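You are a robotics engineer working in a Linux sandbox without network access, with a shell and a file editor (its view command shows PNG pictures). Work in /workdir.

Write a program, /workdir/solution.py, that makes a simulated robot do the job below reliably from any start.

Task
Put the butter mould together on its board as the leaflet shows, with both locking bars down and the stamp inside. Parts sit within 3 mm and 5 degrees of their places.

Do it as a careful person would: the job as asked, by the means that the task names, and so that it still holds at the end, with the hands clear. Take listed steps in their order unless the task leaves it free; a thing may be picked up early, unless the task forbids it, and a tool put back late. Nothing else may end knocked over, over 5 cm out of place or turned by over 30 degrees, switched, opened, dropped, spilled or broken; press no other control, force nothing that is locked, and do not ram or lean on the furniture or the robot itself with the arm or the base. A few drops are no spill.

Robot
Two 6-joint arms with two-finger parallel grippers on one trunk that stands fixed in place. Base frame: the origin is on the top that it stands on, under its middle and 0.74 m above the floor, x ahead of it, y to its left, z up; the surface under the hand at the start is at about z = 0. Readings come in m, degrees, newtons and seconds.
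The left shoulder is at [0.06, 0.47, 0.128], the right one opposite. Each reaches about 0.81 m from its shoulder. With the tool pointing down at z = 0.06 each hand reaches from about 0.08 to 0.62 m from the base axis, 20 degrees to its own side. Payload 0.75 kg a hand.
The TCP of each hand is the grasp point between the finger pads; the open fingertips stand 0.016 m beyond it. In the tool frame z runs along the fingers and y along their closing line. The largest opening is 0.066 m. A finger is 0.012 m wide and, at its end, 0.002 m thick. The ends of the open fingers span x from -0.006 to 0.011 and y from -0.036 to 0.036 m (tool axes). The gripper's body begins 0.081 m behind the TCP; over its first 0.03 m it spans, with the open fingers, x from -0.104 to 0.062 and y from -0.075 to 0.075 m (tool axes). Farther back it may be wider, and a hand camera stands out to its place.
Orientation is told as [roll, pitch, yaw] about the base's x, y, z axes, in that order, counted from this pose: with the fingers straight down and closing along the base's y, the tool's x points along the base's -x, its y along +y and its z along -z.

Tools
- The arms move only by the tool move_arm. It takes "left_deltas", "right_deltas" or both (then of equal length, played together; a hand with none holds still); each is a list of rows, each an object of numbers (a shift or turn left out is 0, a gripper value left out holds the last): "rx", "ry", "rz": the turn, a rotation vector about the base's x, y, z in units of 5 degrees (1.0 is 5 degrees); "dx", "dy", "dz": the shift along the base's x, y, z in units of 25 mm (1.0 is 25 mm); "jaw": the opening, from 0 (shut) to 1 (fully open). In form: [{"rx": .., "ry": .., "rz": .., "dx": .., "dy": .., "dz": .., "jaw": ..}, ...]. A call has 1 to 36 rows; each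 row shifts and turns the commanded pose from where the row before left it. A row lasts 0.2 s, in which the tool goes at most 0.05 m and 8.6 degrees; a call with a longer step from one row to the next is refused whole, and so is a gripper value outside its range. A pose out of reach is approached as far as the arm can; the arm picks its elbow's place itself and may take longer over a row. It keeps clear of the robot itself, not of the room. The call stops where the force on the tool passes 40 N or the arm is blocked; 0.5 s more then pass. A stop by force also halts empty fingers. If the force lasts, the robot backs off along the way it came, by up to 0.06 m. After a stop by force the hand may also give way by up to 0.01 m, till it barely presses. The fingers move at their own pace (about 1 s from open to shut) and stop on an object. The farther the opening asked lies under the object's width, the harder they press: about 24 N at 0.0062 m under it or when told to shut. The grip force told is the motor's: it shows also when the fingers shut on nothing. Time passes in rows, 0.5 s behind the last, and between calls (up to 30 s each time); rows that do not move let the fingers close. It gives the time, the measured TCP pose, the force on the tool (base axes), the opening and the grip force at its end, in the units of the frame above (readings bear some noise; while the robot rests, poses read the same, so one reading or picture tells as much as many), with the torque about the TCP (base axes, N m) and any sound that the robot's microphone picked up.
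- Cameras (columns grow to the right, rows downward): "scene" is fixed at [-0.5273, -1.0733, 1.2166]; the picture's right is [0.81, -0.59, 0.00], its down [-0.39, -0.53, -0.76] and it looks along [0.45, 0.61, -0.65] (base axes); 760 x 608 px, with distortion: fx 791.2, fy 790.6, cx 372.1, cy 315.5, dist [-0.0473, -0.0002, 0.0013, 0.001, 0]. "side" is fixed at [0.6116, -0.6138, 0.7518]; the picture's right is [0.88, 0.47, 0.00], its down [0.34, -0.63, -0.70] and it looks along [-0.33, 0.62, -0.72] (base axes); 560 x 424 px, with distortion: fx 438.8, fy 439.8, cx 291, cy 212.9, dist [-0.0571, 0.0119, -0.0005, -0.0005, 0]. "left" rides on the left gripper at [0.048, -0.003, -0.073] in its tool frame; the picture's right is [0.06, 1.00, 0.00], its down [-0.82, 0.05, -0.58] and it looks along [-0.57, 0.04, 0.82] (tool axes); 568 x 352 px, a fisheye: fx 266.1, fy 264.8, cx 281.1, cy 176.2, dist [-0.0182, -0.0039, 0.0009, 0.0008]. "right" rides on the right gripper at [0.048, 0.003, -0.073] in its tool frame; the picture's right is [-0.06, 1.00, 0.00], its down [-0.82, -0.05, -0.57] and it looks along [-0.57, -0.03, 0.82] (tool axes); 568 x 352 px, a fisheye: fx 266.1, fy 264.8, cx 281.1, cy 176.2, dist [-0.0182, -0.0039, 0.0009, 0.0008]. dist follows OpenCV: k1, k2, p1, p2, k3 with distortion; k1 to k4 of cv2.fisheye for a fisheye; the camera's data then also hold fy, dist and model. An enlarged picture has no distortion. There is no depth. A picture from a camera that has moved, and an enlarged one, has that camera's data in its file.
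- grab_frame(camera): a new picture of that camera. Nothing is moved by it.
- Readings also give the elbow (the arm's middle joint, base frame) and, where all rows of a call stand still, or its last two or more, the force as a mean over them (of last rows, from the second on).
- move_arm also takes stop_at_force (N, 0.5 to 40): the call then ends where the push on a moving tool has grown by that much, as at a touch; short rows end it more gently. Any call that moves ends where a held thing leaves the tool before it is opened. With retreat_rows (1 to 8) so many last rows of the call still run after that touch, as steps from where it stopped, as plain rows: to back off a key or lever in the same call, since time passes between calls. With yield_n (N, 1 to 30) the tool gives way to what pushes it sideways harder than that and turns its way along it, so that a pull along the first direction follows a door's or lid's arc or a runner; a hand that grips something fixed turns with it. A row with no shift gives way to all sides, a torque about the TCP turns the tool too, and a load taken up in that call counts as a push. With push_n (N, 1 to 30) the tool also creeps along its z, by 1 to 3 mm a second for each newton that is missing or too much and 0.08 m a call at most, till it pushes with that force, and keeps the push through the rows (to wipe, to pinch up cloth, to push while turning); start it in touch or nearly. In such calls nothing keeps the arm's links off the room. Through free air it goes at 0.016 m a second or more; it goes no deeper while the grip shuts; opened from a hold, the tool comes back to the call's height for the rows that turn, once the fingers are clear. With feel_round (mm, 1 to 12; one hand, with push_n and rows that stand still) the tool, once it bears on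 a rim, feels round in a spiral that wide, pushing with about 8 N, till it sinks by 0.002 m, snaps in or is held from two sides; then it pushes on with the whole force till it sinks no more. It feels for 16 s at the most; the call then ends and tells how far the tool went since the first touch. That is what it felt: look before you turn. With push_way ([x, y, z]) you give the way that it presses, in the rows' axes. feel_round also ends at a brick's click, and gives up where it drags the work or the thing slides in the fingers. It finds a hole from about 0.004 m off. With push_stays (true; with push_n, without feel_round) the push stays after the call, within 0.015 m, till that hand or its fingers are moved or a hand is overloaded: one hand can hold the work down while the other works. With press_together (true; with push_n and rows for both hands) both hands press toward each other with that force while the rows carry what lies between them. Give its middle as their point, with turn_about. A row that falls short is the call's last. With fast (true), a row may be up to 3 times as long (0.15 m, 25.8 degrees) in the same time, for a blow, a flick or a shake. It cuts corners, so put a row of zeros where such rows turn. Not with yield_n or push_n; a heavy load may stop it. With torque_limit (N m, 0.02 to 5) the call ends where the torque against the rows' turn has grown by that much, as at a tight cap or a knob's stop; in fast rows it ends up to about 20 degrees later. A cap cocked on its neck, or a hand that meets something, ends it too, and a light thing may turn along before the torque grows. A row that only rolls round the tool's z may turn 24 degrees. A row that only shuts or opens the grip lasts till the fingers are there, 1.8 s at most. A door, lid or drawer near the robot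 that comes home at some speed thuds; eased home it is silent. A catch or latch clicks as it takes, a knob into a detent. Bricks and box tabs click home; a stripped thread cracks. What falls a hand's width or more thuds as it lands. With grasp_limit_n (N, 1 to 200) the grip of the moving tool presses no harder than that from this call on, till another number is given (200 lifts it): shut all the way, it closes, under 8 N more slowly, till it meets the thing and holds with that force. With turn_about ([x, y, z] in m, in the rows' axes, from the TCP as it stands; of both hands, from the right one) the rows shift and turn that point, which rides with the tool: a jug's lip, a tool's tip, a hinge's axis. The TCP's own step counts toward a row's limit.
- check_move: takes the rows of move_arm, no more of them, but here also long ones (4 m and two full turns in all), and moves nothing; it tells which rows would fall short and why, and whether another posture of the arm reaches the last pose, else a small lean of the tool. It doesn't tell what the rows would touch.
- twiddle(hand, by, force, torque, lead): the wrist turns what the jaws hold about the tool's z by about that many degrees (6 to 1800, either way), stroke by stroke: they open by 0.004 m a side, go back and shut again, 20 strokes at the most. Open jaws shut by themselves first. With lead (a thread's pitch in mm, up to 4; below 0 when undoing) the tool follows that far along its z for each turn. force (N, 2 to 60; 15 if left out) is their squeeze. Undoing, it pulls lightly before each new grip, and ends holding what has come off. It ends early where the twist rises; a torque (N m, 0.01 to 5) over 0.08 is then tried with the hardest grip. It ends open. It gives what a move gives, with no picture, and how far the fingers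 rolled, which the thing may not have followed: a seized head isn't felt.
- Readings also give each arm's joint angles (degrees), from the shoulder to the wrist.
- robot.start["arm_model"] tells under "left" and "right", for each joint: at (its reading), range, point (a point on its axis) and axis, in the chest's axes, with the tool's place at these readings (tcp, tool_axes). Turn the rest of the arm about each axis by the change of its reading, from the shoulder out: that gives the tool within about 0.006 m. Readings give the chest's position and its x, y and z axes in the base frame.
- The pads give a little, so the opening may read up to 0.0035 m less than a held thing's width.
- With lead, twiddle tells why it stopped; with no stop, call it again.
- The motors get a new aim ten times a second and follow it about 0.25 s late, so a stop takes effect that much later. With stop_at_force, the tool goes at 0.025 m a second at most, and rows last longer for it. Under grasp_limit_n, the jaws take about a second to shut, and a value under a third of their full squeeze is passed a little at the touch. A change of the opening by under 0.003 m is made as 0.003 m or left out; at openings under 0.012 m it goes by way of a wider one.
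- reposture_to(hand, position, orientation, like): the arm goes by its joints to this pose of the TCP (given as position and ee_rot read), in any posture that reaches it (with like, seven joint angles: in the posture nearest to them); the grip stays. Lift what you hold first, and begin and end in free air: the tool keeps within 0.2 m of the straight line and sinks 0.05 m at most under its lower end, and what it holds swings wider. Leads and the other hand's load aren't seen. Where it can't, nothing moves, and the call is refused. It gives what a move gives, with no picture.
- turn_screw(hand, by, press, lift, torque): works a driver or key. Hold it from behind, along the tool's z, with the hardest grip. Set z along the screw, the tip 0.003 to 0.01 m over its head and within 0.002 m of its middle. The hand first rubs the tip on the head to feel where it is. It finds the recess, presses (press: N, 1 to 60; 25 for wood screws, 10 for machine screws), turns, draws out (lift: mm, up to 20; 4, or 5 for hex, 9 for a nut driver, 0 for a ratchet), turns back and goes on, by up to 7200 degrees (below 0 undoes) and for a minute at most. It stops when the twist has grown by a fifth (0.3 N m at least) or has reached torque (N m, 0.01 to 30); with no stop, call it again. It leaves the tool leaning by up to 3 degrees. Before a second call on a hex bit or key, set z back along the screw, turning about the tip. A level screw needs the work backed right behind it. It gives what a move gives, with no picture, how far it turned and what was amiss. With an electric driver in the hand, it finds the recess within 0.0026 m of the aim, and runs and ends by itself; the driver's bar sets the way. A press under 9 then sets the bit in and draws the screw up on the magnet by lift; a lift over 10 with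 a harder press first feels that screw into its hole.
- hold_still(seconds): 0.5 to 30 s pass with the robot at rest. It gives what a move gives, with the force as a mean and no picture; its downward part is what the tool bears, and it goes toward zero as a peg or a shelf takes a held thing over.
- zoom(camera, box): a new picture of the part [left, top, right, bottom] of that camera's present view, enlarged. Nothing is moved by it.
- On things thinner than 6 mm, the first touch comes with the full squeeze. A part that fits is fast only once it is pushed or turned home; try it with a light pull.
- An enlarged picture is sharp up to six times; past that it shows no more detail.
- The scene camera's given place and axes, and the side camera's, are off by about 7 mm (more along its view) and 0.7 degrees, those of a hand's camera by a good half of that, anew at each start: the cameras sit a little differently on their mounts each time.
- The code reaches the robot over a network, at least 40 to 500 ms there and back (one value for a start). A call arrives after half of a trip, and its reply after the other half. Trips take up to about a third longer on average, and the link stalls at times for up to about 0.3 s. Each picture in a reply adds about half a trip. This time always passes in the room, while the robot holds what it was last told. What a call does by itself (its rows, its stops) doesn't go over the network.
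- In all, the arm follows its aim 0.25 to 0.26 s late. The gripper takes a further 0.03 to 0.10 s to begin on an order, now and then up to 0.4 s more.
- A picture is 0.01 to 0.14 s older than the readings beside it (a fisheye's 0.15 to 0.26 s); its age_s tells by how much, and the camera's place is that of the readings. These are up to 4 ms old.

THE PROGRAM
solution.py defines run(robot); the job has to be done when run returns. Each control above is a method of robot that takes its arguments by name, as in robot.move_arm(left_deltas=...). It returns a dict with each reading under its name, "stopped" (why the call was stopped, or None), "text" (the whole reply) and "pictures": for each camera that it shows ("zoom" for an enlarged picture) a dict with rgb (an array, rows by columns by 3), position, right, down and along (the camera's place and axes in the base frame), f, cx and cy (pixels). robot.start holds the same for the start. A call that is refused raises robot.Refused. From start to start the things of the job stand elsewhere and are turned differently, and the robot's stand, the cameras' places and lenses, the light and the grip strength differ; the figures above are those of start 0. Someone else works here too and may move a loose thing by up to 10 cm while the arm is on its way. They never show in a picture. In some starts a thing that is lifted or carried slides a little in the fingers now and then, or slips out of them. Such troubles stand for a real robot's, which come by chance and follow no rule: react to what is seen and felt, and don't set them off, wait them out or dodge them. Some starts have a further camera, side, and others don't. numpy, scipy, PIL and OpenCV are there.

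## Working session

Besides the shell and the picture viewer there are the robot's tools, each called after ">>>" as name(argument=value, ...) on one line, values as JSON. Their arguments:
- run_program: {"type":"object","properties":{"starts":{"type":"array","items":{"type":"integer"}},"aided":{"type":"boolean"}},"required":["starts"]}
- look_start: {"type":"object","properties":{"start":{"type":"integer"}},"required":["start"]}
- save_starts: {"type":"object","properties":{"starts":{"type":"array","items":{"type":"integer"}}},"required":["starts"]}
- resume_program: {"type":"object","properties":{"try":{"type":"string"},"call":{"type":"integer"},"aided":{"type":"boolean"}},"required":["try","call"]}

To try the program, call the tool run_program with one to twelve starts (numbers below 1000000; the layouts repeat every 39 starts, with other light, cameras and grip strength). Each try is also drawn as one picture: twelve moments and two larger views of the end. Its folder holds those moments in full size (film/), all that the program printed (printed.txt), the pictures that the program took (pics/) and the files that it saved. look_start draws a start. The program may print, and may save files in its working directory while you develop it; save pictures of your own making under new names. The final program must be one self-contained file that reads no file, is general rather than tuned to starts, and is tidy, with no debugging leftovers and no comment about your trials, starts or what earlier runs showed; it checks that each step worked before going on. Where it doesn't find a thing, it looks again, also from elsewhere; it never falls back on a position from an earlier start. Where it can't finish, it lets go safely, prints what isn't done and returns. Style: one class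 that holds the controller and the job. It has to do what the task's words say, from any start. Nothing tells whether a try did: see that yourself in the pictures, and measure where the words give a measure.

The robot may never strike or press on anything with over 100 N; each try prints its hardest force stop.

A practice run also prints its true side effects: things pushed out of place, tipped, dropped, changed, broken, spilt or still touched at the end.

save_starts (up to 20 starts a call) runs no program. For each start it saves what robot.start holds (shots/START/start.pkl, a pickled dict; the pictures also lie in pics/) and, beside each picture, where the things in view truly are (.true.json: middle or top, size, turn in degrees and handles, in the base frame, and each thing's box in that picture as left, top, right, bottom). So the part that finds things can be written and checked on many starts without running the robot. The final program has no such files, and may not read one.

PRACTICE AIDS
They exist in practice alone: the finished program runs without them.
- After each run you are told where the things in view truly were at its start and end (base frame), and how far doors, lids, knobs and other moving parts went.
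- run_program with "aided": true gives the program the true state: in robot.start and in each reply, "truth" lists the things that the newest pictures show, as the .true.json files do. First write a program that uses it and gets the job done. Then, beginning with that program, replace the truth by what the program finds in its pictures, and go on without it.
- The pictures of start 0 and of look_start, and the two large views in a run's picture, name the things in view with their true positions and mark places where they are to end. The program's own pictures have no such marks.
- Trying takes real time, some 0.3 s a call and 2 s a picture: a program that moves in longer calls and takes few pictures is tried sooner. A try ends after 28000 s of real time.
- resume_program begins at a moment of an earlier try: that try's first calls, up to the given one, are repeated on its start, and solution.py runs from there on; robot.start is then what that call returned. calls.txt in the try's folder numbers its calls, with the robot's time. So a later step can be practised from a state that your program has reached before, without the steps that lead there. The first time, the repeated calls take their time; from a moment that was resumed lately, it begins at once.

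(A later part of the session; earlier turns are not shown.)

```bash
cd /workdir && cat src/c_vision.py src/d_motion.py
```

```text
    # ---- Models and pictures ----

    @staticmethod
    def build_model(kind):
        """A part as solid boxes, and points along its edges with the two faces that meet there."""
        size, cuts = SHAPES[kind]
        low, high = np.array([-size[0] / 2, -size[1] / 2, 0]), np.array([size[0] / 2, size[1] / 2, size[2]])
        cuts = [np.sort(cut, axis=1) for cut in cuts]
        grid = [np.unique([low[a], high[a]] + [v for cut in cuts for v in cut[a]]) for a in range(3)]
        middles = np.stack(np.meshgrid(*[(g[1:] + g[:-1]) / 2 for g in grid], indexing="ij"), -1)
        solid = np.ones(middles.shape[:3], bool)
        for cut in cuts:
            solid &= ~((middles > cut[:, 0]) & (middles < cut[:, 1])).all(-1)
        boxes = [[[g[i + k] for g, i in zip(grid, cell)] for k in (0, 1)] for cell in np.argwhere(solid)]
        rows, axes = [], np.eye(3)
        for a, b, c in ((0, 1, 2), (1, 2, 0), (2, 0, 1)):
            cells = np.pad(solid, 1).transpose(a, b, c)
            for j, k in itertools.product(range(len(grid[b])), range(len(grid[c]))):
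                at = 0
                for around, stretch in itertools.groupby(tuple(q.ravel()) for q in cells[1:-1, j:j + 2, k:k + 2]):
                    start, at = at, at + len(list(stretch))
                    if sum(around) not in (1, 3):
                        continue
                    convex = sum(around) == 1
                    signs = (np.array(divmod(around.index(convex), 2)) * 2 - 1) * (-1 if convex else 1)
                    first, last = grid[a][start] + 1.5, grid[a][at] - 1.5
                    edge = rows[-1][-1] + 1 if rows else 0
                    for t in np.linspace(first, last, max(3, int((last - first) / 3))):
                        point = axes[a] * t + axes[b] * grid[b][j] + axes[c] * grid[c][k]
                        rows.append(np.r_[point * MM, axes[a], axes[b] * signs[0], axes[c] * signs[1], convex, edge])
        hull, straight = [(low, high)], len(rows)
        if kind == "stamp":
            hull += [((-r, -r, z0), (r, r, z1)) for r, z0, z1 in STAMP_HANDLE]
            boxes += [((-r * a, -r * b, z0), (r * a, r * b, z1)) for r, z0, z1 in STAMP_HANDLE
                      for a, b in ((0.9, 0.4), (0.7, 0.7), (0.4, 0.9))]
            radius, bottom, top = STAMP_HANDLE[-1]
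            for (z, up), k in itertools.product(((bottom, -1), (top, 1)), range(36)):
                out, along = upright(0, 0, 0, k * 10 * DEG)[:3, :2].T
                rows.append(np.r_[(out * radius + [0, 0, z]) * MM, along, out, 0, 0, up, 1, rows[-1][-1] + (k % 6 == 0)])
        rows = np.array(rows)
        return Record(
            size=np.array(size) * MM, boxes=np.array(boxes) * MM, hull=np.array(hull) * MM,
            body=np.vstack([box_points(*box, 20) for box in hull]) * MM, point=rows[:, :3], along=rows[:, 3:6],
            face1=rows[:, 6:9], face2=rows[:, 9:12], convex=rows[:, 12] > 0, edge=rows[:, 13].astype(int),
            bevel=np.where(np.arange(len(rows)) < straight, BEVEL, KNOB_BEVEL) * rows[:, 12])

    @staticmethod
    def make_view(picture, eye):
        """Sorts a picture's pixels into wood, table, paper and robot."""
        rgb = (picture["rgb"] * eye.gains).astype(np.float32)
        r, g, b = cv2.split(cv2.GaussianBlur(rgb, (0, 0), 0.7))
        tones = cv2.merge([(r + g + b) / 3, 1.5 * (r - g)])
        r, g, b = cv2.split(cv2.GaussianBlur(rgb, (0, 0), 1.0))
        red, blue = (r - g) / (r + g + 6), (g - b) / (g + b + 6)
        wood = (red > 0.025) & (red + blue > 0.12)
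        table = (red < -0.05) & (blue > 0.02)
        dark = (~wood & ~table & (g < 100) | (g < 40) & (np.abs(red) < 0.08)).astype(np.uint8)
        robot = cv2.dilate(cv2.morphologyEx(dark, cv2.MORPH_OPEN, np.ones((5, 5))), np.ones((7, 7))) > 0
        return Record(eye=eye, f=picture["f"], centre=np.array([picture["cx"], picture["cy"]]), rgb=rgb,
                               size=np.array(rgb.shape[1::-1]), tones=tones, wood=wood, table=table, robot=robot,
                               paper=~wood & ~table & (g > 100))

    def snap(self, eye, shares):
        """An enlarged picture of a part of the camera's view, given in shares of its width and height."""
        box = np.clip(shares, 0, 1) * np.tile(eye.first["rgb"].shape[1::-1], 2)
        reply = self.robot.zoom(camera=eye.name, box=[int(round(v)) for v in box])
        return self.make_view(reply["pictures"]["zoom"], eye)

    def snap_around(self, eye, centre, radius):
        """A fixed camera's picture of a ball round the centre, or None where that is out of its view."""
        first, local = eye.first, carry(inv(eye.T), np.asarray(centre))
        size = np.array(first["rgb"].shape[1::-1])
        middle = (local[:2] / local[2] * first["f"] + [first["cx"], first["cy"]]) / size
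        if local[2] < 0.1 or np.abs(middle - 0.5).max() > 0.5:
            return None
        half = np.clip(radius / local[2] * first["f"] / size[0], 1 / 12, 1 / 2)
        middle = np.clip(middle, half, 1 - half)
        return self.snap(eye, np.r_[middle - half, middle + half])

    @staticmethod
    def project(view, points):
        local = carry(inv(view.eye.T), points)
        return local[..., :2] / np.maximum(local[..., 2:], 1e-3) * view.f + view.centre, local

    # ---- Fitting the models to the pictures ----

    def ray_hits(self, origin, points, parts):
        """Where the rays from origin through the points first enter a part; 1 is at the point."""
        first = np.full(len(points), np.inf)
        for part in parts:
            back, boxes = inv(part.T), self.models[part.kind].boxes
            start = carry(back, origin)
            step = 1 / (carry(back, points) - start + 1e-12)
            a, b = (boxes[:, 0].min(0) - start) * step, (boxes[:, 1].max(0) - start) * step
            near = np.flatnonzero(np.minimum(a, b).max(1) < np.maximum(a, b).min(1))
            if len(near):
                a, b = (boxes[:, 0, None] - start) * step[near], (boxes[:, 1, None] - start) * step[near]
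                enter, leave = np.minimum(a, b).max(2), np.maximum(a, b).min(2)
                first[near] = np.minimum(first[near], np.where((enter < leave) & (enter > 0), enter, np.inf).min(0))
        return first

    def visible_edges(self, view, part, parts):
        """The part's edge points that this view shows. Free ones are on its outline, with no part behind."""
        model, R, origin = self.models[part.kind], part.T[:3, :3], view.eye.T[:3, 3]
        point = carry(part.T, model.point)
        uv, local = self.project(view, point)
        sight = unit(origin - point)
        n1, n2 = model.face1 @ R.T, model.face2 @ R.T
        facing = np.sort([(n1 * sight).sum(1), (n2 * sight).sum(1)], axis=0).T
        keep = np.where(model.convex, facing[:, 1], facing[:, 0]) > 0
        keep = np.flatnonzero(keep & (local[:, 2] > 0.02) & (uv > 6).all(1) & (uv < view.size - 7).all(1))
        keep = keep[~view.robot[uv[keep, 1].astype(int), uv[keep, 0].astype(int)]]
        point, sight, n1, n2, facing, local, convex, bevel = (
            x[keep] for x in (point, sight, n1, n2, facing, local, model.convex, model.bevel))
        reach = np.linalg.norm(local, axis=1)
        across = np.cross(model.along[keep] @ R.T, sight)
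        seen = np.linalg.norm(across, axis=1) > 0.25
        across = unit(across) * np.where(((n1 + n2) * across).sum(1) < 0, -1, 1)[:, None]
        outline = convex & (facing[:, 0] <= 0)
        beside = point + across * (outline * 2.5 * reach / view.f)[:, None]
        hit, hit_beside = np.split(self.ray_hits(origin, np.r_[point + (n1 + n2) * 0.1 * MM, beside], parts), 2)
        seen &= (hit > 1 - 0.3 * MM / reach) & (hit_beside > 1 - 1.5 * MM / reach) & (outline | (bevel <= BEVEL))
        point += bevel[:, None] * (np.where(outline[:, None], across, unit(n1 + n2)) - n1 - n2)
        return Record(
            view=view, part=part, point=carry(inv(part.T), point[seen]), edge=model.edge[keep][seen],
            normal=unit((across @ view.eye.T[:3, :3])[seen, :2]), scale=view.f / local[seen, 2],
            outline=outline[seen], free=(outline & np.isinf(hit_beside))[seen])

    def match_edges(self, e, span):
        """Looks across each edge point, as far as span pixels, for the step in brightness or from wood to table."""
        e.uv = self.project(e.view, carry(e.part.T, e.point))[0]
        steps = np.arange(-np.ceil(span) - 2, np.ceil(span) + 2.01, 0.5)
        line = e.uv[:, None] + steps[:, None] * e.normal[:, None]
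        tangent = e.normal[:, None, ::-1] * [1, -1]
        profile = sum(cv2.remap(e.view.tones, (line + k * tangent).astype(np.float32), None, cv2.INTER_LINEAR,
                                borderMode=cv2.BORDER_REPLICATE) for k in (-1.5, 0, 1.5)) / 3
        slope = (profile[:, 3:] + profile[:, 2:-1] - profile[:, 1:-2] - profile[:, :-3]) / 2
        by_colour = e.free & (sample(e.view.paper.astype(np.float32), line[:, -1]) < 0.5)
        strength = np.where(by_colour[:, None], np.maximum(-slope[..., 1], 0), np.linalg.norm(slope, axis=2))
        middle, at = strength[:, 1:-1], (steps[4:-1] + steps[1:-4]) / 2
        peak = (middle >= strength[:, :-2]) & (middle > strength[:, 2:]) & (middle > 2)
        best = (peak * np.minimum(middle, 25) * np.exp(-(at / span) ** 2)).argmax(1)
        rows = np.arange(len(best))
        before, e.strength, after = (strength[rows, best + k] for k in range(3))
        e.miss = at[best] + 0.25 * (before - after) / np.minimum(before - 2 * e.strength + after, -1e-6)
        e.found = peak[rows, best] & (np.abs(e.miss) <= span)
        e.target = e.uv + e.normal * e.miss[:, None]
        return e

    def edges_of(self, views, parts):
        everything = list(parts) + without(self.parts, parts)
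        edges = [self.visible_edges(view, part, everything) for view in views for part in parts]
        return [e for e in edges if len(e.point)]

    def adjust(self, views, parts, ties, spans):
        """Moves cameras and parts till the models' edges lie on the pictures' edges.

        Each tie (body, base, expected, doubt) frees a body and holds it near an expected pose, which
        counts from the base, or from the table where that is None. Gives the matched edges.
        """
        bodies = list(dict.fromkeys(tie[0] for tie in ties))
        columns = {body: slice(6 * k, 6 * k + 6) for k, body in enumerate(bodies)}
        for index, span in enumerate(spans):
            if index % 2 == 0:
                edges = self.edges_of(views, parts)
            for e in edges:
                self.match_edges(e, span)
            for step in range(3):
                terms = [self.edge_term(e, span, span / (2 + 2 * step)) for e in edges]
                terms += [self.tie_term(*tie) for tie in ties]
                H, g = np.eye(6 * len(bodies)) * 1e-6, np.zeros(6 * len(bodies))
                for miss, weight, slopes in terms:
                    slopes = [(columns[body], J) for body, J in slopes if body in columns]
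                    for rows, J in slopes:
                        g[rows] += J.T @ (weight * miss)
                        for cols, K in slopes:
                            H[rows, cols] += J.T @ (K * weight[:, None])
                for body, move in zip(bodies, -np.linalg.solve(H, g).reshape(-1, 6)):
                    body.T = body.T @ pose(move[:3], move[3:])
        return [self.match_edges(e, 2.5) for e in self.edges_of(views, parts)]

    def edge_term(self, e, span, width):
        view, part = e.view, e.part
        uv, local = self.project(view, carry(part.T, e.point))
        miss = ((uv - e.target) * e.normal).sum(1)
        slope = np.c_[e.normal, -(e.normal * local[:, :2]).sum(1) / local[:, 2]] * (view.f / local[:, 2:])
        own = slope @ view.eye.T[:3, :3].T @ part.T[:3, :3]
        sigma = np.hypot(0.3, 0.12 * MM * e.scale) * np.where(e.outline, 1, 2) + 0.1 * max(span - 3, 0)
        weight = (e.found & (e.free | (span <= 4))) * np.minimum(e.strength / 8, 1) / sigma ** 2
        weight /= np.sqrt(np.maximum(np.bincount(e.edge)[e.edge], 3))
        weight /= (1 + (miss / np.maximum(1.5 * sigma, width)) ** 2) ** 2
        return miss, weight, [(view.eye, -np.c_[slope, np.cross(local, slope)]), (part, np.c_[own, np.cross(e.point, own)])]

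    @staticmethod
    def tie_term(body, base, expected, doubt):
        home = expected if base is None else base.T @ expected
        slopes = [(body, np.kron(np.eye(2), home[:3, :3].T @ body.T[:3, :3]))]
        if base is not None:
            J = np.kron(np.eye(2), -expected[:3, :3].T)
            J[:3, 3:] = -expected[:3, :3].T @ np.cross(np.eye(3), carry(inv(base.T), body.T[:3, 3])).T
            slopes.append((base, J))
        return gap(home, body.T), doubt ** -2.0, slopes

    @staticmethod
    def support(edges, part, least=12):
        """The share of the part's visible outline that the pictures bear out."""
        edges = [e for e in edges if e.part is part]
        good = sum((e.outline & e.found & (np.abs(e.miss) < 1 + 0.2 * MM * e.scale)).sum() for e in edges)
        return good / max(sum(e.outline.sum() for e in edges), least)

    def turn_eye(self, view, parts, limit):
        """Turns a camera by up to limit, so that the parts' outlines lie between wood and table."""
        edges = self.edges_of([view], parts)
        if sum(e.free.sum() for e in edges) < 20:
            return
        uv = np.vstack([self.project(view, carry(e.part.T, e.point[e.free]))[0] for e in edges])
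        normal = np.vstack([e.normal[e.free] for e in edges])
        step = limit / 7
        margin = max(2.0, step * view.f)
        wood, table = (cv2.GaussianBlur(mask.astype(np.float32), (0, 0), margin / 2)
                       for mask in (view.wood, view.table + 0.6 * view.paper))
        turns = lattice(np.arange(-7, 8), np.arange(-7, 8), np.arange(-6, 7, 2)) * step
        matrices = Rotation.from_rotvec(turns).as_matrix()

        def seen(image, side):
            rays = np.c_[(uv + side * margin * normal - view.centre) / view.f, np.ones(len(uv))] @ matrices
            return sample(image, rays[..., :2] / rays[..., 2:] * view.f + view.centre)

        score = (seen(wood, -1) * seen(table, 1)).mean(1)
        best = np.argmax(score * (1 - 0.15 * (turns ** 2).sum(1) / limit ** 2))
        if score[best] > 0.2:
            view.eye.T = view.eye.T @ pose(turn=turns[best])

    def find_mount(self, arm):
        """Finds where the camera truly sits on the hand, from the open fingers in its picture."""
        view = self.snap(arm.eye, NEAR)
        corners = np.array(FINGER_OUTLINE) * MM + [0, arm.opening / 2, 0]
        point = np.vstack([np.linspace(a, b, n + 2)[1:-1] for a, b, n in zip(corners, corners[1:], (30, 0, 10, 30))])
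        along = np.repeat(np.diff(corners, axis=0), (30, 0, 10, 30), axis=0)
        point, along = np.r_[point, point * [1, -1, 1]], np.r_[along, -along * [1, -1, 1]]
        brightness = np.log(view.rgb.mean(2) + 20)
        shift = np.zeros(3)
        for step, count in ((2.0, 8), (0.7, 4), (0.25, 4), (0.1, 3)):
            margin = 1 + 2 * step
            image = cv2.GaussianBlur(brightness, (0, 0), margin / 2)
            shifts = shift + lattice(*[np.arange(-count, count + 1) * step * MM] * 3)
            local = (point - arm.mount[:3, 3] - shifts[:, None]) @ arm.mount[:3, :3]
            uv = local[..., :2] / local[..., 2:] * view.f + view.centre
            normal = unit(np.cross(local, along @ arm.mount[:3, :3])[..., :2])
            inside, outside = (sample(image, uv + side * margin * normal, np.nan) for side in (-1, 1))
            contrast = np.nan_to_num(np.tanh(2 * (outside - inside)))
            shift = shifts[contrast.sum(1).argmax()]
        arm.mount = pose(shift) @ arm.mount
        self.update(arm)

    # ---- The arms ----

    @staticmethod
    def read_pose(reply, name):
        T = pose(reply[name + "_position"])
        T[:3, :3] = Rotation.from_euler("xyz", reply[name + "_ee_rot"], degrees=True).as_matrix()
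        return T @ DOWN

    def take_readings(self, reply):
        for arm in self.arms:
            arm.read = self.read_pose(reply, arm.name)
            arm.opening = reply[arm.name + "_grip_width"]
            arm.force = np.array(reply[arm.name + "_wrist_force"])
            self.update(arm)

    def update(self, arm):
        """Works out from the reading where the tool, its camera and the held part truly are."""
        arm.tool = twisted(arm.read, self.bias_slopes(arm, arm.read) @ arm.bias)
        arm.eye.T, arm.eye.doubt = arm.tool @ arm.mount, spread(8, 3)
        if arm.last_look is not None:
            way = twist(arm.last_look, arm.read)
            way = min(np.linalg.norm(way[:3]) + 0.1 * np.linalg.norm(way[3:]), 0.4)
            arm.eye.doubt = spread(0.5 + 10 * way, 0.15 + 2.5 * way)
        if arm.held:
            arm.held.T = arm.tool @ arm.grip

    @staticmethod
    def linkage(arm, T):
        """The arm's posture, elbow up, with the tool at the pose T."""
        wrist = T[:3, 3] - HAND * T[:3, 2]
        out = wrist - arm.shoulder
        span, radial, up = np.linalg.norm(out), unit(out * [1, 1, 0]), np.array([0, 0, 1.0])
        rise = np.arcsin(out[2] / span) + np.arccos(min(1, (UPPER_ARM ** 2 + span ** 2 - FOREARM ** 2) / (2 * UPPER_ARM * span)))
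        elbow = arm.shoulder + UPPER_ARM * (np.cos(rise) * radial + np.sin(rise) * up)
        forearm, hinge = unit(wrist - elbow), np.array([-radial[1], radial[0], 0])
        pitch = unit(np.cross(forearm, T[:3, 2]))
        return Record(
            span=span, bend=np.arccos(forearm @ T[:3, 2]), roll=np.arctan2(-pitch @ T[:3, 0], pitch @ T[:3, 1]),
            elbow=elbow, wrist=wrist, axes=np.array([up, hinge, hinge, forearm, pitch, T[:3, 2]]),
            pivots=np.array([arm.shoulder, arm.shoulder, elbow, wrist, wrist, wrist]))

    def bias_slopes(self, arm, T):
        """How the tool is displaced by errors of the six joints, of its own set, and of the arm's place."""
        link = self.linkage(arm, T)
        slopes = np.zeros((6, 12))
        slopes[:, :6] = np.c_[np.cross(link.axes, T[:3, 3] - link.pivots), link.axes].T
        slopes[3:, 6:9], slopes[:3, 9:] = T[:3, :3], np.eye(3)
        return slopes

    def learn_bias(self, arm, tool):
        """Takes in that the tool was seen at this pose."""
        slopes = self.bias_slopes(arm, arm.read)
        weights = np.r_[[0.5 * DEG] * 3, [1 * DEG] * 3, [0.4 * DEG] * 3, [8 * MM] * 3] ** 2
        miss = twist(arm.read, tool) - slopes @ arm.bias
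        arm.bias = arm.bias + weights * (slopes.T @ np.linalg.solve(slopes * weights @ slopes.T, miss))
        arm.last_look = arm.read
        self.update(arm)

    def reading_for(self, arm, tool):
        read = tool
        for _ in range(3):
            read = twisted(tool, -self.bias_slopes(arm, read) @ arm.bias)
        return read

    def joint_moves(self, arm, move):
        return np.linalg.solve(self.bias_slopes(arm, arm.read)[:, :6], move)

    @staticmethod
    def rows_for(moves):
        return [dict(zip(("dx", "dy", "dz", "rx", "ry", "rz"), map(float, move / spread(25, 5)))) for move in moves]

    def send(self, arm, moves, opening=None):
        """Plays the moves, one row each, lets the arm come to rest, and keeps track of the joints' play."""
        rows, before = self.rows_for([*moves, *np.zeros((2, 6))]), arm.read
        if opening is not None:
            rows[0]["jaw"] = float(np.clip(opening / FULL_OPENING, 0, 1))
        for at in range(0, len(rows), 36):
            reply = self.robot.move_arm(**{arm.name + "_deltas": rows[at:at + 36]})
            self.take_readings(reply)
            if arm.held and arm.opening < arm.hold.width - 5 * MM:
                self.lose(arm)
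            if reply["stopped"]:
                raise LookupError(reply["stopped"])
        asked = self.joint_moves(arm, moves[-1])
        moved = asked if len(moves) > 1 else self.joint_moves(arm, twist(before, arm.read))
        arm.slack = np.where(np.abs(moved) > 0.15 * DEG, np.sign(moved) * PLAY, np.clip(arm.slack + asked - moved, -PLAY, PLAY))

    def lose(self, arm):
        part, arm.held = arm.held, None
        self.forget(part)
        raise LookupError(f"the {part.kind} slipped out of the fingers")

    def take_up(self, arm, move):
        """What has to be added to a move to take up the play of the joints that it turns."""
        joints = self.joint_moves(arm, move)
        share = np.clip(np.abs(joints) / (0.08 * DEG) - 0.3, 0, 1)
        return self.bias_slopes(arm, arm.read)[:, :6] @ (share * (np.sign(joints) * PLAY - arm.slack))

    def nudge(self, arm, move, opening=None):
        self.send(arm, [move + self.take_up(arm, move)], opening)

    def follow(self, arm, tools, opening=None, pace=15 * MM):
        """Leads the tool through the poses, by at most pace in a row."""
        moves, last = [], arm.read
        for tool in tools:
            read = self.reading_for(arm, tool)
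            move, last = twist(last, read), read
            count = int(max(np.linalg.norm(move[:3]) / pace, np.linalg.norm(move[3:]) / (8.4 * DEG))) + 1
            moves += [move / count] * count
        self.send(arm, [self.take_up(arm, moves[0])] + moves, opening)

    def set_fingers(self, arm, opening):
        self.send(arm, [np.zeros(6)], opening)

    def settle(self, arm, tool, within, opening=None):
        """Brings the soft arm to a pose nearby, to within the given shifts and turns if it can."""
        if opening or (np.abs(twist(arm.tool, tool)) > within).any():
            self.follow(arm, [tool], opening)
        for _ in range(4):
            miss = twist(arm.tool, tool)
            if (np.abs(miss) < within).all() or np.abs(miss[:3]).max() > 20 * MM or np.abs(miss[3:]).max() > 5 * DEG:
                break
            self.nudge(arm, miss * np.where(np.abs(miss) < within / 2, 0, 0.8))
        return bool((np.abs(twist(arm.tool, tool)) < 3 * within).all())

    # ---- Keeping clear ----

    def obstacles(self, *except_for):
        """Boxes (way into their frame, low corner, high corner) round all that the arm must not touch."""
        boxes = [(inv(part.T), *box) for part in without(self.parts, except_for) for box in self.models[part.kind].hull]
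        boxes += [(inv(upright(0, 0, 0, turn)), np.array([-0.044, -0.044, 0]), np.array([0.044, 0.044, 0.085]))
                  for turn in (0, np.pi / 4)]
        boxes.append((inv(MAST), np.array([-0.03, -0.025, 0]), np.array([0.03, 0.025, 0.7])))
        for other in self.arms:
            boxes.append((pose(-other.shoulder), np.array([-0.065, -0.065, -0.13]), np.array([0.065, 0.065, 0.05])))
            boxes.append((pose(-other.shoulder), np.array([-0.21, -0.1, -0.13]), np.array([0.1, 0.1, -0.09])))
        if self.leaflet is not None:
            front = self.leaflet @ pose(turn=(0, LEAFLET_LEAN, 0))
            boxes.append((inv(front), np.array([0, -0.215, 0]), np.array([0.06, 0.215, 0.31])))
            boxes.append((inv(self.leaflet), np.array([0.15, -0.215, 0]), np.array([0.2, 0.215, 0.265])))
            boxes.append((inv(self.wall), np.array([0, -1, 0]), np.array([0.3, 1, 1])))
        return boxes

    @staticmethod
    def clearance(poses, boxes, points):
        """For each pose, how near the points that it carries come to a box."""
        poses = np.array(poses)
        points = points @ poses[:, :3, :3].transpose(0, 2, 1) + poses[:, None, :3, 3]
        nearest = np.full(len(poses), np.inf)
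        for back, low, high in boxes:
            inside = carry(back, points)
            beyond = np.maximum(low - inside, inside - high)
            distance = np.linalg.norm(np.maximum(beyond, 0), axis=2) + np.minimum(beyond.max(2), 0)
            nearest = np.minimum(nearest, distance.min(1))
        return nearest

    def hand_clearance(self, tools, boxes, load=None):
        """For each pose of the tool, how near the hand comes to the table, or it or its load to a box."""
        points = self.hand_points if load is None else np.r_[self.hand_points, load]
        return np.minimum(self.clearance(tools, boxes, points), [carry(tool, self.hand_points)[:, 2].min() for tool in tools])

    @staticmethod
    def crowding(clearance):
        return (np.maximum(25 * MM - clearance, 0) / (12 * MM)) ** 2 + 20 * (clearance < 4 * MM)

    def strain(self, arm, tool):
        """How awkward a pose is for the arm, counting the mishaps that it had there; over 100 out of reach."""
        link = self.linkage(arm, twisted(tool, -self.bias_slopes(arm, tool) @ arm.bias))
        roll = max(abs(link.roll), abs(self.to_polar(arm, tool)[3]))
        off_mast = np.hypot(*carry(inv(MAST), np.linspace(link.elbow, link.wrist, 12))[:, :2].T).min()
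        beyond = max(max(0.17 - link.span, link.span - 0.596, 0.07 - off_mast) / (10 * MM),
                     max(20 * DEG - link.bend, link.bend - 121 * DEG, roll - 166 * DEG, off_down(tool) - 75 * DEG) / (5 * DEG))
        if beyond > 0:
            return 100 + 20 * beyond
        mishaps = sum((np.abs(twist(tool, other)) < spread((25, 25, 100), 12)).all() for other in arm.mishaps)
        return (max(link.span - 0.55, 0) / 0.02) ** 2 + (roll / (160 * DEG)) ** 6 + (max(0.11 - off_mast, 0) / 0.015) ** 2 + 8 * mishaps

    @staticmethod
    def to_polar(arm, tool):
        """Bearing and distance from the shoulder, height, the hand's roll, and its lean in two ways."""
        out = tool[:3, 3] - arm.shoulder
        bearing, level = np.arctan2(out[1], out[0]), tool @ DOWN
        lean_x, lean_y, yaw = Rotation.from_matrix(level[:3, :3]).as_euler("xyz")
        return np.array([bearing, np.hypot(*out[:2]), tool[2, 3], (yaw - bearing + np.pi) % (2 * np.pi) - np.pi, lean_x, lean_y])

    @staticmethod
    def from_polar(arm, polar):
        bearing, distance, height, roll, lean_x, lean_y = polar
        outward = np.array([np.cos(bearing), np.sin(bearing), 0])
        tool = pose(arm.shoulder * [1, 1, 0] + outward * distance + [0, 0, height])
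        tool[:3, :3] = Rotation.from_euler("xyz", [lean_x, lean_y, bearing + roll]).as_matrix()
        tool = tool @ DOWN
        wrist = tool[:3, 3] - HAND * tool[:3, 2] - arm.shoulder
        tool[:3, 3] -= outward * max(0, np.hypot(*wrist[:2]) - np.sqrt(0.596 ** 2 - wrist[2] ** 2))
        return tool

    def route(self, arm, goal):
        """A way to the goal over the parts: straight on, or drawn in toward the shoulder, and bent till it is clear."""
        load = carry(arm.grip, self.models[arm.held.kind].body) if arm.held else FINGER_POINTS
        height = TRAVEL_HEIGHT - min((np.r_[load, self.hand_points] @ T[2, :3]).min() for T in (arm.tool, goal))
        start, end, boxes = self.to_polar(arm, arm.tool), self.to_polar(arm, goal), self.obstacles(arm.held)
        step = np.array([4 * DEG, 35 * MM, 30 * MM, 8 * DEG, 6 * DEG, 6 * DEG])

        def way_by(corners):
            corners[:, 2] = np.clip(corners[:, 2], height, 0.36)
            stops = np.vstack([start, corners, end])
            tools = [self.from_polar(arm, polar) for a, b in zip(stops, stops[1:])
                     for polar in np.linspace(a, b, int(np.ceil(np.abs((b - a) / step).max())) + 1)[1:]] or [goal]
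            costs = self.crowding(self.hand_clearance(tools, boxes, load) - 8 * MM)
            costs += [self.strain(arm, tool) / 5 for tool in tools]
            clear = all(cost < 1 or tool[2, 3] < height - 5 * MM for cost, tool in zip(costs, tools))
            return Record(corners=corners, tools=tools, cost=costs.sum() + 0.1 * len(tools), clear=clear)

        def drawn_in(aside, distance, early, late):
            corners = np.array([start, start, end, end])
            corners[:2, 0] += aside * DEG
            corners[1:3, 1] = distance
            corners[1:3, 3:] = start[3:] + np.outer((early, late), end[3:] - start[3:])
            return corners

        def bent(corners):
            corners, (first, last) = corners.copy(), np.sort(self.random.integers(0, 4, 2))
            corners[first:last + 1] += self.random.normal(size=6) * (self.random.random(6) < 0.3) * step * [2, 2, 1.5, 6, 2, 2]
            return corners

        best = way_by(np.linspace(start, end, 4))
        for plan in [*lattice((0, -8, 8), (0.28, 0.36), (0, 1), (1, 0))] + [None] * 120:
            if not best.clear:
                best = min(best, way_by(bent(best.corners) if plan is None else drawn_in(*plan)), key=lambda way: way.cost)
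        return best.tools

    def travel(self, arm, goal, opening=None):
        """Goes to the goal by a way in which the robot finds no hindrance."""
        for _ in range(3):
            tools = self.route(arm, goal)
            checked = tools[::-(len(tools) // 36 + 1)][::-1]
            reads = [arm.read] + [self.reading_for(arm, tool) for tool in checked]
            reply = self.robot.check_move(**{arm.name + "_deltas": self.rows_for(map(twist, reads, reads[1:]))})
            hindrance = re.search(r"\(row (\d+): (?!the arm is stretched)", reply["text"])
            if hindrance:
                arm.mishaps.append(checked[int(hindrance[1]) - 1])
                continue
            self.follow(arm, tools, opening, pace=45 * MM)
            if (np.abs(twist(arm.tool, tools[-1])) < spread(35, 8)).all():
                return
            break
        arm.mishaps.append(goal)
        raise LookupError(f"the {arm.name} arm finds no way")

    def park(self, arm):
        goal = self.from_polar(arm, [np.sign(arm.shoulder[1]) * 5 * DEG, 0.26, 0.24, 0, 0, 0])
        if np.linalg.norm(twist(arm.tool, goal)[:3]) > 0.05:
            self.travel(arm, goal)
```

```bash
cd /workdir && cat src/e_look.py src/f_survey.py
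```

```text
    # ---- Looking ----

    def grounded(self, kind, T):
        """The pose, raised or lowered till the part touches the table."""
        return raised(T, -carry(T, self.models[kind].body)[:, 2].min())

    def squared(self, kind, T):
        """The nearest pose in which the part has a face on the table."""
        axis = np.abs(T[2, :3]).argmax()
        turn = unit(np.cross(T[:3, axis] * np.sign(T[2, axis]), [0, 0, 1])) * tilt_of(T, axis)
        return self.grounded(kind, twisted(T, np.r_[0, 0, 0, turn]))

    def tie(self, part, leeway=1, board=None):
        """What is known of a part's pose before a look: it is held, set in the mould, leans, or rests on the table."""
        for arm in self.arms:
            if arm.held is part:
                slide = gap(np.eye(4), arm.grip @ arm.hold.T)
                expected = pose(slide[:3] * [1, 0, 1], slide[3:] * [0, 1, 0]) @ inv(arm.hold.T)
                pinched = np.abs(arm.hold.T[:3, 1]) > 0.7
                doubt = spread(2, 2) if part.kind == "stamp" else spread(2 - 1.6 * pinched, 0.45 + 1.55 * pinched)
                return part, arm.eye, inv(arm.mount) @ expected, doubt
        if part.seat is not None:
            return part, board or self.board, part.seat, spread((0.6, 0.6, 0.2), (0.6, 0.1, 0.4))
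        vertical = np.abs(part.T[2, :3]) > np.cos(3 * DEG)
        if not vertical.any():
            return part, None, self.grounded(part.kind, part.T), spread(2 * leeway, 2 * leeway)
        doubt = spread(np.where(vertical, 0.05, leeway), np.where(vertical, 0.7 * leeway, 0.05))
        return part, None, self.squared(part.kind, part.T), doubt

    def find_in_hand(self, arm, views):
        """Searches for the held part where it may have slid to between the fingers."""
        part, tool, first, best = arm.held, arm.eye.T @ inv(arm.mount), arm.grip, (0.6, arm.grip)
        for turn, x, z in lattice((0, -12, 12, -25, 25), (0, -8, 8), (0, 8, 16)):
            arm.grip = pose((x * MM, 0, z * MM), (0, turn * DEG, 0)) @ first
            part.T = tool @ arm.grip
            support = self.support(self.adjust(views, [part], [self.tie(part)], WIDE_SPANS), part)
            best = max(best, (support, inv(tool) @ part.T), key=lambda fit: fit[0])
            if support > 0.88:
                break
        arm.grip, part.T = best[1], tool @ best[1]

    def find_lean(self, side, views):
        """Tries whether a side that does not fit the pictures has wedged aslant in its slot, or has come free."""
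        seat, best = self.own_seat(side), (0.75, side.seat, side.T)
        for way in (0, -1, 1):
            side.seat = seat @ pose((0, 0.7 * MM * way, 1.4 * MM * abs(way)), (JAMMED * way, 0, 0))
            side.T = self.board.T @ side.seat
            support = self.support(self.adjust(views, [side], [self.tie(side)], WIDE_SPANS[2:]), side, 60)
            best = max(best, (support, side.seat, side.T), key=lambda fit: fit[0])
        _, side.seat, side.T = best

    def look(self, arm, centre, zooms=(NEAR,), fixed=False):
        """Fits the hand's camera, and the parts near the centre, to new pictures. Gives the matched edges."""
        views, held, doubt = [self.snap(arm.eye, shares) for shares in zooms], arm.held, arm.eye.doubt
        parts = [part for part in without(self.parts, [held]) if np.hypot(*(part.T[:2, 3] - centre[:2])) < 0.25 or part is self.board]
        ties = [(arm.eye, None, arm.eye.T, doubt)] + [self.tie(part) for part in parts]
        if doubt[3] > 0.5 * DEG:
            self.turn_eye(views[0], parts, 3 * doubt[3])
        if held:
            held.T = arm.eye.T @ inv(arm.mount) @ arm.grip
            parts, ties = parts + [held], ties + [self.tie(held)]
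        edges = self.adjust(views, parts, ties, WIDE_SPANS if doubt[3] > 0.5 * DEG else WIDE_SPANS[2:])
        if held and self.support(edges, held) < 0.75 and self.clearance([held.T], self.obstacles(held), self.models[held.kind].body) > 3 * MM:
            self.find_in_hand(arm, views)
            ties[-1] = self.tie(held)
            edges = self.adjust(views, parts, ties, WIDE_SPANS[2:])
        placed = sum(e.outline.sum() for e in edges if e.part is not held and self.support(edges, e.part) > 0.5) > 20
        if fixed:
            others = [view for view in (self.snap_around(eye, centre, 0.16) for eye in self.fixed) if view]
            ties += [(view.eye, None, view.eye.T, view.eye.doubt) for view in others]
            edges = self.adjust(views + others, parts, ties, (8, 5, 4, 3, 2, 2) if placed else (28, 20) + WIDE_SPANS)
            placed = placed or self.support([e for e in edges if e.view in others], held) > 0.6
        for side in self.seated("side"):
            if side in parts and self.support(edges, side) < 0.6:
                self.find_lean(side, views)
        if held and self.support(edges, held) > 0.5:
            arm.grip = arm.mount @ inv(arm.eye.T) @ held.T
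        if placed:
            self.learn_bias(arm, arm.eye.T @ inv(arm.mount))
        self.update(arm)
        return edges

    # ---- Finding the parts ----

    def cover(self, view, parts, margin=0):
        """The pixels that the parts take up, grown or shrunk by a margin in pixels."""
        mask = np.zeros(view.wood.shape, np.uint8)
        for part in parts:
            for low, high in self.models[part.kind].hull:
                uv, local = self.project(view, carry(part.T, box_points(low, high, 30 * MM)))
                if (local[:, 2] > 0.02).any():
                    cv2.fillConvexPoly(mask, cv2.convexHull(np.round(uv[local[:, 2] > 0.02]).astype(np.int32)), 1)
        return (cv2.dilate if margin > 0 else cv2.erode)(mask, np.ones((2 * abs(margin) + 1,) * 2)) > 0

    def values_at(self, view, image, points):
        uv, local = self.project(view, points)
        return sample(image.astype(np.float32), uv) * (local[..., 2] > 0.02)

    def from_above(self, view, image, height):
        """A picture's values at the cells of the map, at a height over the table."""
        return self.values_at(view, image, lattice(MAP_X, MAP_Y, [height])).reshape(len(MAP_X), -1)

    @staticmethod
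    def rectangles(evidence, length, width, least):
        """The poses, the best first, at which a rectangle of the map is filled and its surroundings are not."""
        half = int(np.hypot(length, width) / 2 / CELL) + 4
        offsets = lattice(*[np.arange(-half, half + 1) * CELL] * 2, [0])
        yaws = np.linspace(0, np.pi, int(length / CELL), endpoint=False)
        scores = []
        for yaw in yaws:
            beyond = (np.abs(carry(upright(0, 0, 0, -yaw), offsets)[:, :2]) - [length / 2, width / 2]).max(1) / CELL
            inside, ring = np.clip(-beyond, 0, 1), np.clip(1.5 - np.abs(beyond - 2), 0, 1)
            scores.append(cv2.filter2D(evidence, -1, (inside / inside.sum() - ring / ring.sum()).reshape(2 * half + 1, -1)))
        score, turn = np.max(scores, axis=0), np.argmax(scores, axis=0)
        peaks = np.argwhere((score > least) & (score == cv2.dilate(score, np.ones((9, 9)))))
        peaks = sorted(map(tuple, peaks), key=lambda peak: -score[peak])
        return [upright(MAP_X[i], MAP_Y[j], 0, yaws[turn[i, j]]) for i, j in peaks[:4]]

    def patches(self, view, size):
        """Poses on the table at which a box would fill a patch of wood that nothing known explains."""
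        image = 1.0 * (view.wood & ~self.cover(view, self.parts)) - view.table
        evidence = np.min([self.from_above(view, image, share * size[2]) for share in (0.1, 0.35, 0.65, 0.9)], axis=0)
        return self.rectangles(np.minimum(evidence, 2 * self.table - 1), size[0], size[1], 0.9)

    def guesses(self, view, part):
        """The poses that a lost part may have. One that was seen before may have fallen over since."""
        model = self.models[part.kind]
        turns = [upright(0, 0, 0, turn) for turn in (0, np.pi)[:1 + (part.kind == "side")]]
        spots = self.patches(view, model.size)
        if part is self.board:
            return [max(T, T @ upright(0, 0, 0, np.pi), key=lambda way: way[:3, 0] @ part.T[:3, 0]) for T in spots]
        poses = [T @ turn for T in spots for turn in turns]
        if part.T is None:
            return poses
        middle, boxes = np.array([0, 0, model.size[2] / 2]), self.obstacles()
        centres = [raised(T, middle[2]) for T in spots[:2]]
        centres += [raised(T, model.size[1] / 2) for T in self.patches(view, model.size[[0, 2, 1]])[:2]]
        for centre, turn, sign, roll in itertools.product(centres, turns, (-1, 1), (FALLEN[part.kind],) + LEANING):
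            T = centre @ turn @ pose(turn=(sign * roll * DEG, 0, 0)) @ pose(-middle)
            sight = centre[:3, 3] - view.eye.T[:3, 3]
            T = pose(sight * (self.grounded(part.kind, T)[2, 3] - T[2, 3]) / sight[2]) @ T
            if roll not in LEANING or abs(self.clearance([T], boxes, model.body)[0]) < 10 * MM:
                poses.append(T)
        return poses + [self.squared(part.kind, part.T)]

    def assess(self, view, group, T):
        """Fits a part, with those that it carries, to the picture from a guess. Gives (quality, pose)."""
        moved = 0 if group[0].T is None else min(np.linalg.norm((T - group[0].T)[:2, 3]), 0.07)
        group = [Record(kind=part.kind, seat=part.seat, T=T if part.seat is None else T @ part.seat) for part in group]
        vertical = np.abs(T[2, :3]) > 0.999
        doubt = spread(10 - 7 * vertical, 0.1 + 8 * vertical) if vertical.any() else spread(6, 8)
        ties = [(group[0], None, T, doubt)] + [self.tie(part, board=group[0]) for part in group[1:]]
        edges = self.adjust([view], group, ties, (10, 7, 5, 3, 2, 2))
        unknown = ~self.cover(view, self.parts, 1)
        inner, around = self.cover(view, group, -2), self.cover(view, group, 4) & ~self.cover(view, group, 2)
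        uv, local = self.project(view, carry(group[0].T, self.models[group[0].kind].body))
        shown = ((uv > 0) & (uv < view.size) & (local[:, 2:] > 0.02)).all(1).mean() * share_of(unknown & ~view.robot, inner)
        flaws = share_of(~view.wood, inner & unknown & ~view.robot) + share_of(view.wood & unknown, around)
        unlikely = (share_of(view.table, around) < 0.3) + 0.02 * (not vertical.any()) + 0.3 * moved * (T[2, 2] < 0.999)
        return self.support(edges, group[0]) - 0.8 * flaws - max(0.75 - shown, 0) / 2 - unlikely, group[0].T

    def discover(self, view):
        """Takes in the lost parts that the picture shows, the surest first."""
        while True:
            options = []
            for part in {part.kind: part for part in self.lost if part.seat is None}.values():
                group = [part] + [other for other in self.lost if part is self.board and other.seat is not None]
                options += [(*self.assess(view, group, T), group) for T in self.guesses(view, part)]
            quality, T, group = max(options, key=lambda option: option[0], default=(0, None, None))
            if quality < 0.84:
                return
            for part in group:
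                part.T = T if part.seat is None else T @ part.seat
            self.parts, self.lost = self.parts + group, without(self.lost, group)

    def find_seated(self, view):
        """Takes in a part that was lost above its place and has dropped into it."""
        for part in [part for part in self.lost if part.T is not None and self.board in self.parts]:
            for seat in self.free_seats(part.kind):
                trial = Record(kind=part.kind, T=self.board.T @ seat, seat=seat)
                if part in self.lost and (np.abs(gap(trial.T, part.T)) < spread((30, 30, 150), 45)).all():
                    if self.support(self.adjust([view], [trial], [self.tie(trial)], (3, 2)), trial, 30) > 0.85:
                        part.T, part.seat = trial.T, seat
                        self.parts, self.lost = self.parts + [part], without(self.lost, [part])

    def forget(self, part):
        """Counts a part as lost, and with the board all that it carries."""
        part.seat = None
        gone = [other for other in self.parts if other is part or part is self.board and other.seat is not None]
        self.parts, self.lost = without(self.parts, gone), self.lost + gone

    def drop_absent(self, view):
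        """Forgets the parts in whose place the picture shows the table."""
        for part in without(self.parts, [arm.held for arm in self.arms]):
            inner = self.cover(view, [part], -2) & ~view.robot
            if part in self.parts and inner.sum() > 150 and share_of(view.table, inner) > (0.1 if part is self.board else 0.35):
                self.forget(part)

    def align(self, view, doubt):
        """Fits a camera to the parts that are known. Gives whether it shows enough of them."""
        eye, start, parts = view.eye, view.eye.T, without(self.parts, [arm.held for arm in self.arms])
        self.turn_eye(view, parts, 3 * np.hypot(doubt[3], doubt[0] / start[2, 3]))
        edges = self.adjust([view], parts, [(eye, None, start, doubt)], WIDE_SPANS)
        aligned = sum(e.outline.sum() * (self.support(edges, e.part) > 0.6) for e in edges) > 50
        if not aligned:
            eye.T = start
        return aligned

    def scan(self):
        """Takes a round of pictures with all cameras and searches them. Gives the views that could be placed."""
        missed = [part.T[:3, 3] * [1, 1, 0] for part in self.lost if part.T is not None and self.parts]
        close = [arm.eye for arm in self.arms if arm.eye.doubt[3] < 0.7 * DEG
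                 and any(np.hypot(*(place - arm.tool[:3, 3])[:2]) < 0.15 for place in missed)]
        eyes = list(dict.fromkeys(close + self.fixed[:1] + [arm.eye for arm in self.arms] + self.fixed))
        priors, known, views = [(eye, None, eye.T, eye.doubt) for eye in eyes], list(self.parts), []
        for eye in eyes:
            if eye in self.fixed:
                balls = [(place, 0.18) for place in missed[:2]] + [((0.22, y, 0), 0.4) for y in (0, -0.3, 0.3)]
                pictures = [self.snap_around(eye, *ball) for ball in balls]
            else:
                pictures = [self.snap(eye, shares) for shares in (WIDE, NEAR)]
            for view in filter(None, pictures):
                placed = any(other.eye is eye for other in views)
                if placed or self.align(view, eye.doubt + spread(0 if known else 15, 0)) or eye in close + self.fixed[:1]:
                    views.append(view)
                    self.drop_absent(view)
                    self.find_seated(view)
                    self.discover(view)
                    ties = [self.tie(part, 1 if part in known else 30) for part in self.parts]
                    self.adjust(views, self.parts, priors + ties, (5, 3, 2, 2))
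        for eye in self.fixed:
            if len(self.parts) > 3 and any(view.eye is eye for view in views):
                eye.doubt = spread(1, 0.05)
        for arm in self.arms:
            if any(view.eye is arm.eye for view in views):
                self.learn_bias(arm, arm.eye.T @ inv(arm.mount))
        return views

    def find_leaflet(self, views):
        """The leaflet stands on the part of the table where the cameras see paper and none sees the table."""
        table = np.max([self.from_above(view, view.table, 0) for view in views], axis=0) > 0.5
        paper = np.max([self.from_above(view, view.paper | view.wood, 0) for view in views], axis=0)
        outline = max(cv2.findContours(table.astype(np.uint8), cv2.RETR_EXTERNAL, cv2.CHAIN_APPROX_SIMPLE)[0], key=cv2.contourArea)
        within = cv2.fillConvexPoly(np.zeros(table.shape, np.uint8), cv2.convexHull(outline), 1)
        self.table = within.astype(np.float32)
        width, depth = LEAFLET_FOOT
        for T in self.rectangles(np.where(table, -1, paper * within).astype(np.float32), width, depth, 0.8)[:1]:
            back = np.sign(T[:2, 1] @ (T[:2, 3] - self.board.T[:2, 3]))
            front = T @ upright(0, -back * depth / 2, 0, back * np.pi / 2)
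            options = np.array([front @ upright(x * MM, y * MM, 0, yaw * DEG) for x, y, yaw in lattice(
                np.arange(-12, 13, 4), np.arange(-60, 61, 5), np.arange(-3, 4))])
            score = 0
            for margin, weight in ((-5 * MM, -2), (5 * MM, 1)):
                rim = np.r_[lattice([0], np.linspace(-0.48, 0.48, 10) * width, [-margin]),
                            lattice([0], [-width / 2 - margin, width / 2 + margin], np.linspace(0.01, 0.2, 8))]
                points = carry(pose(turn=(0, LEAFLET_LEAN, 0)), rim) @ options[:, :3, :3].transpose(0, 2, 1) + options[:, None, :3, 3]
                score += weight * sum(self.values_at(view, view.table, points).sum(1) for view in views)
            self.leaflet = options[score.argmax()]
            self.wall = upright(0, 0, 0, np.round(yaw_of(front) / (np.pi / 2)) * np.pi / 2)
            self.wall[:3, 3] = self.wall[:3, 0] * (lattice(MAP_X, MAP_Y, [0])[within.ravel() > 0] @ self.wall[:3, 0]).max()

    def survey(self):
        """Finds the lost parts and the leaflet, looking from more places as long as something is missing."""
        stations = [(arm, None) for arm in self.arms[:1]] + [(arm, bearing * DEG) for bearing in (50, 85, 20, 115) for arm in self.arms]
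        for arm, bearing in [(None, None)] + stations:
            if arm:
                for other in self.arms:
                    if other is not arm or bearing is None:
                        self.park(other)
            if bearing is not None:
                goal = self.from_polar(arm, [-np.sign(arm.shoulder[1]) * bearing, 0.27, 0.2, 0, 0, 0])
                if self.stance(arm, [goal], self.obstacles(arm.held)) > 1:
                    continue
                self.travel(arm, goal)
            views = self.scan()
            if self.leaflet is None and self.board in self.parts:
                self.find_leaflet(views + [self.snap(self.fixed[0], WIDE)])
            if not self.lost and (self.leaflet is not None or arm):
                return
        raise RuntimeError("cannot find the " + " and the ".join(part.kind for part in self.lost))
```

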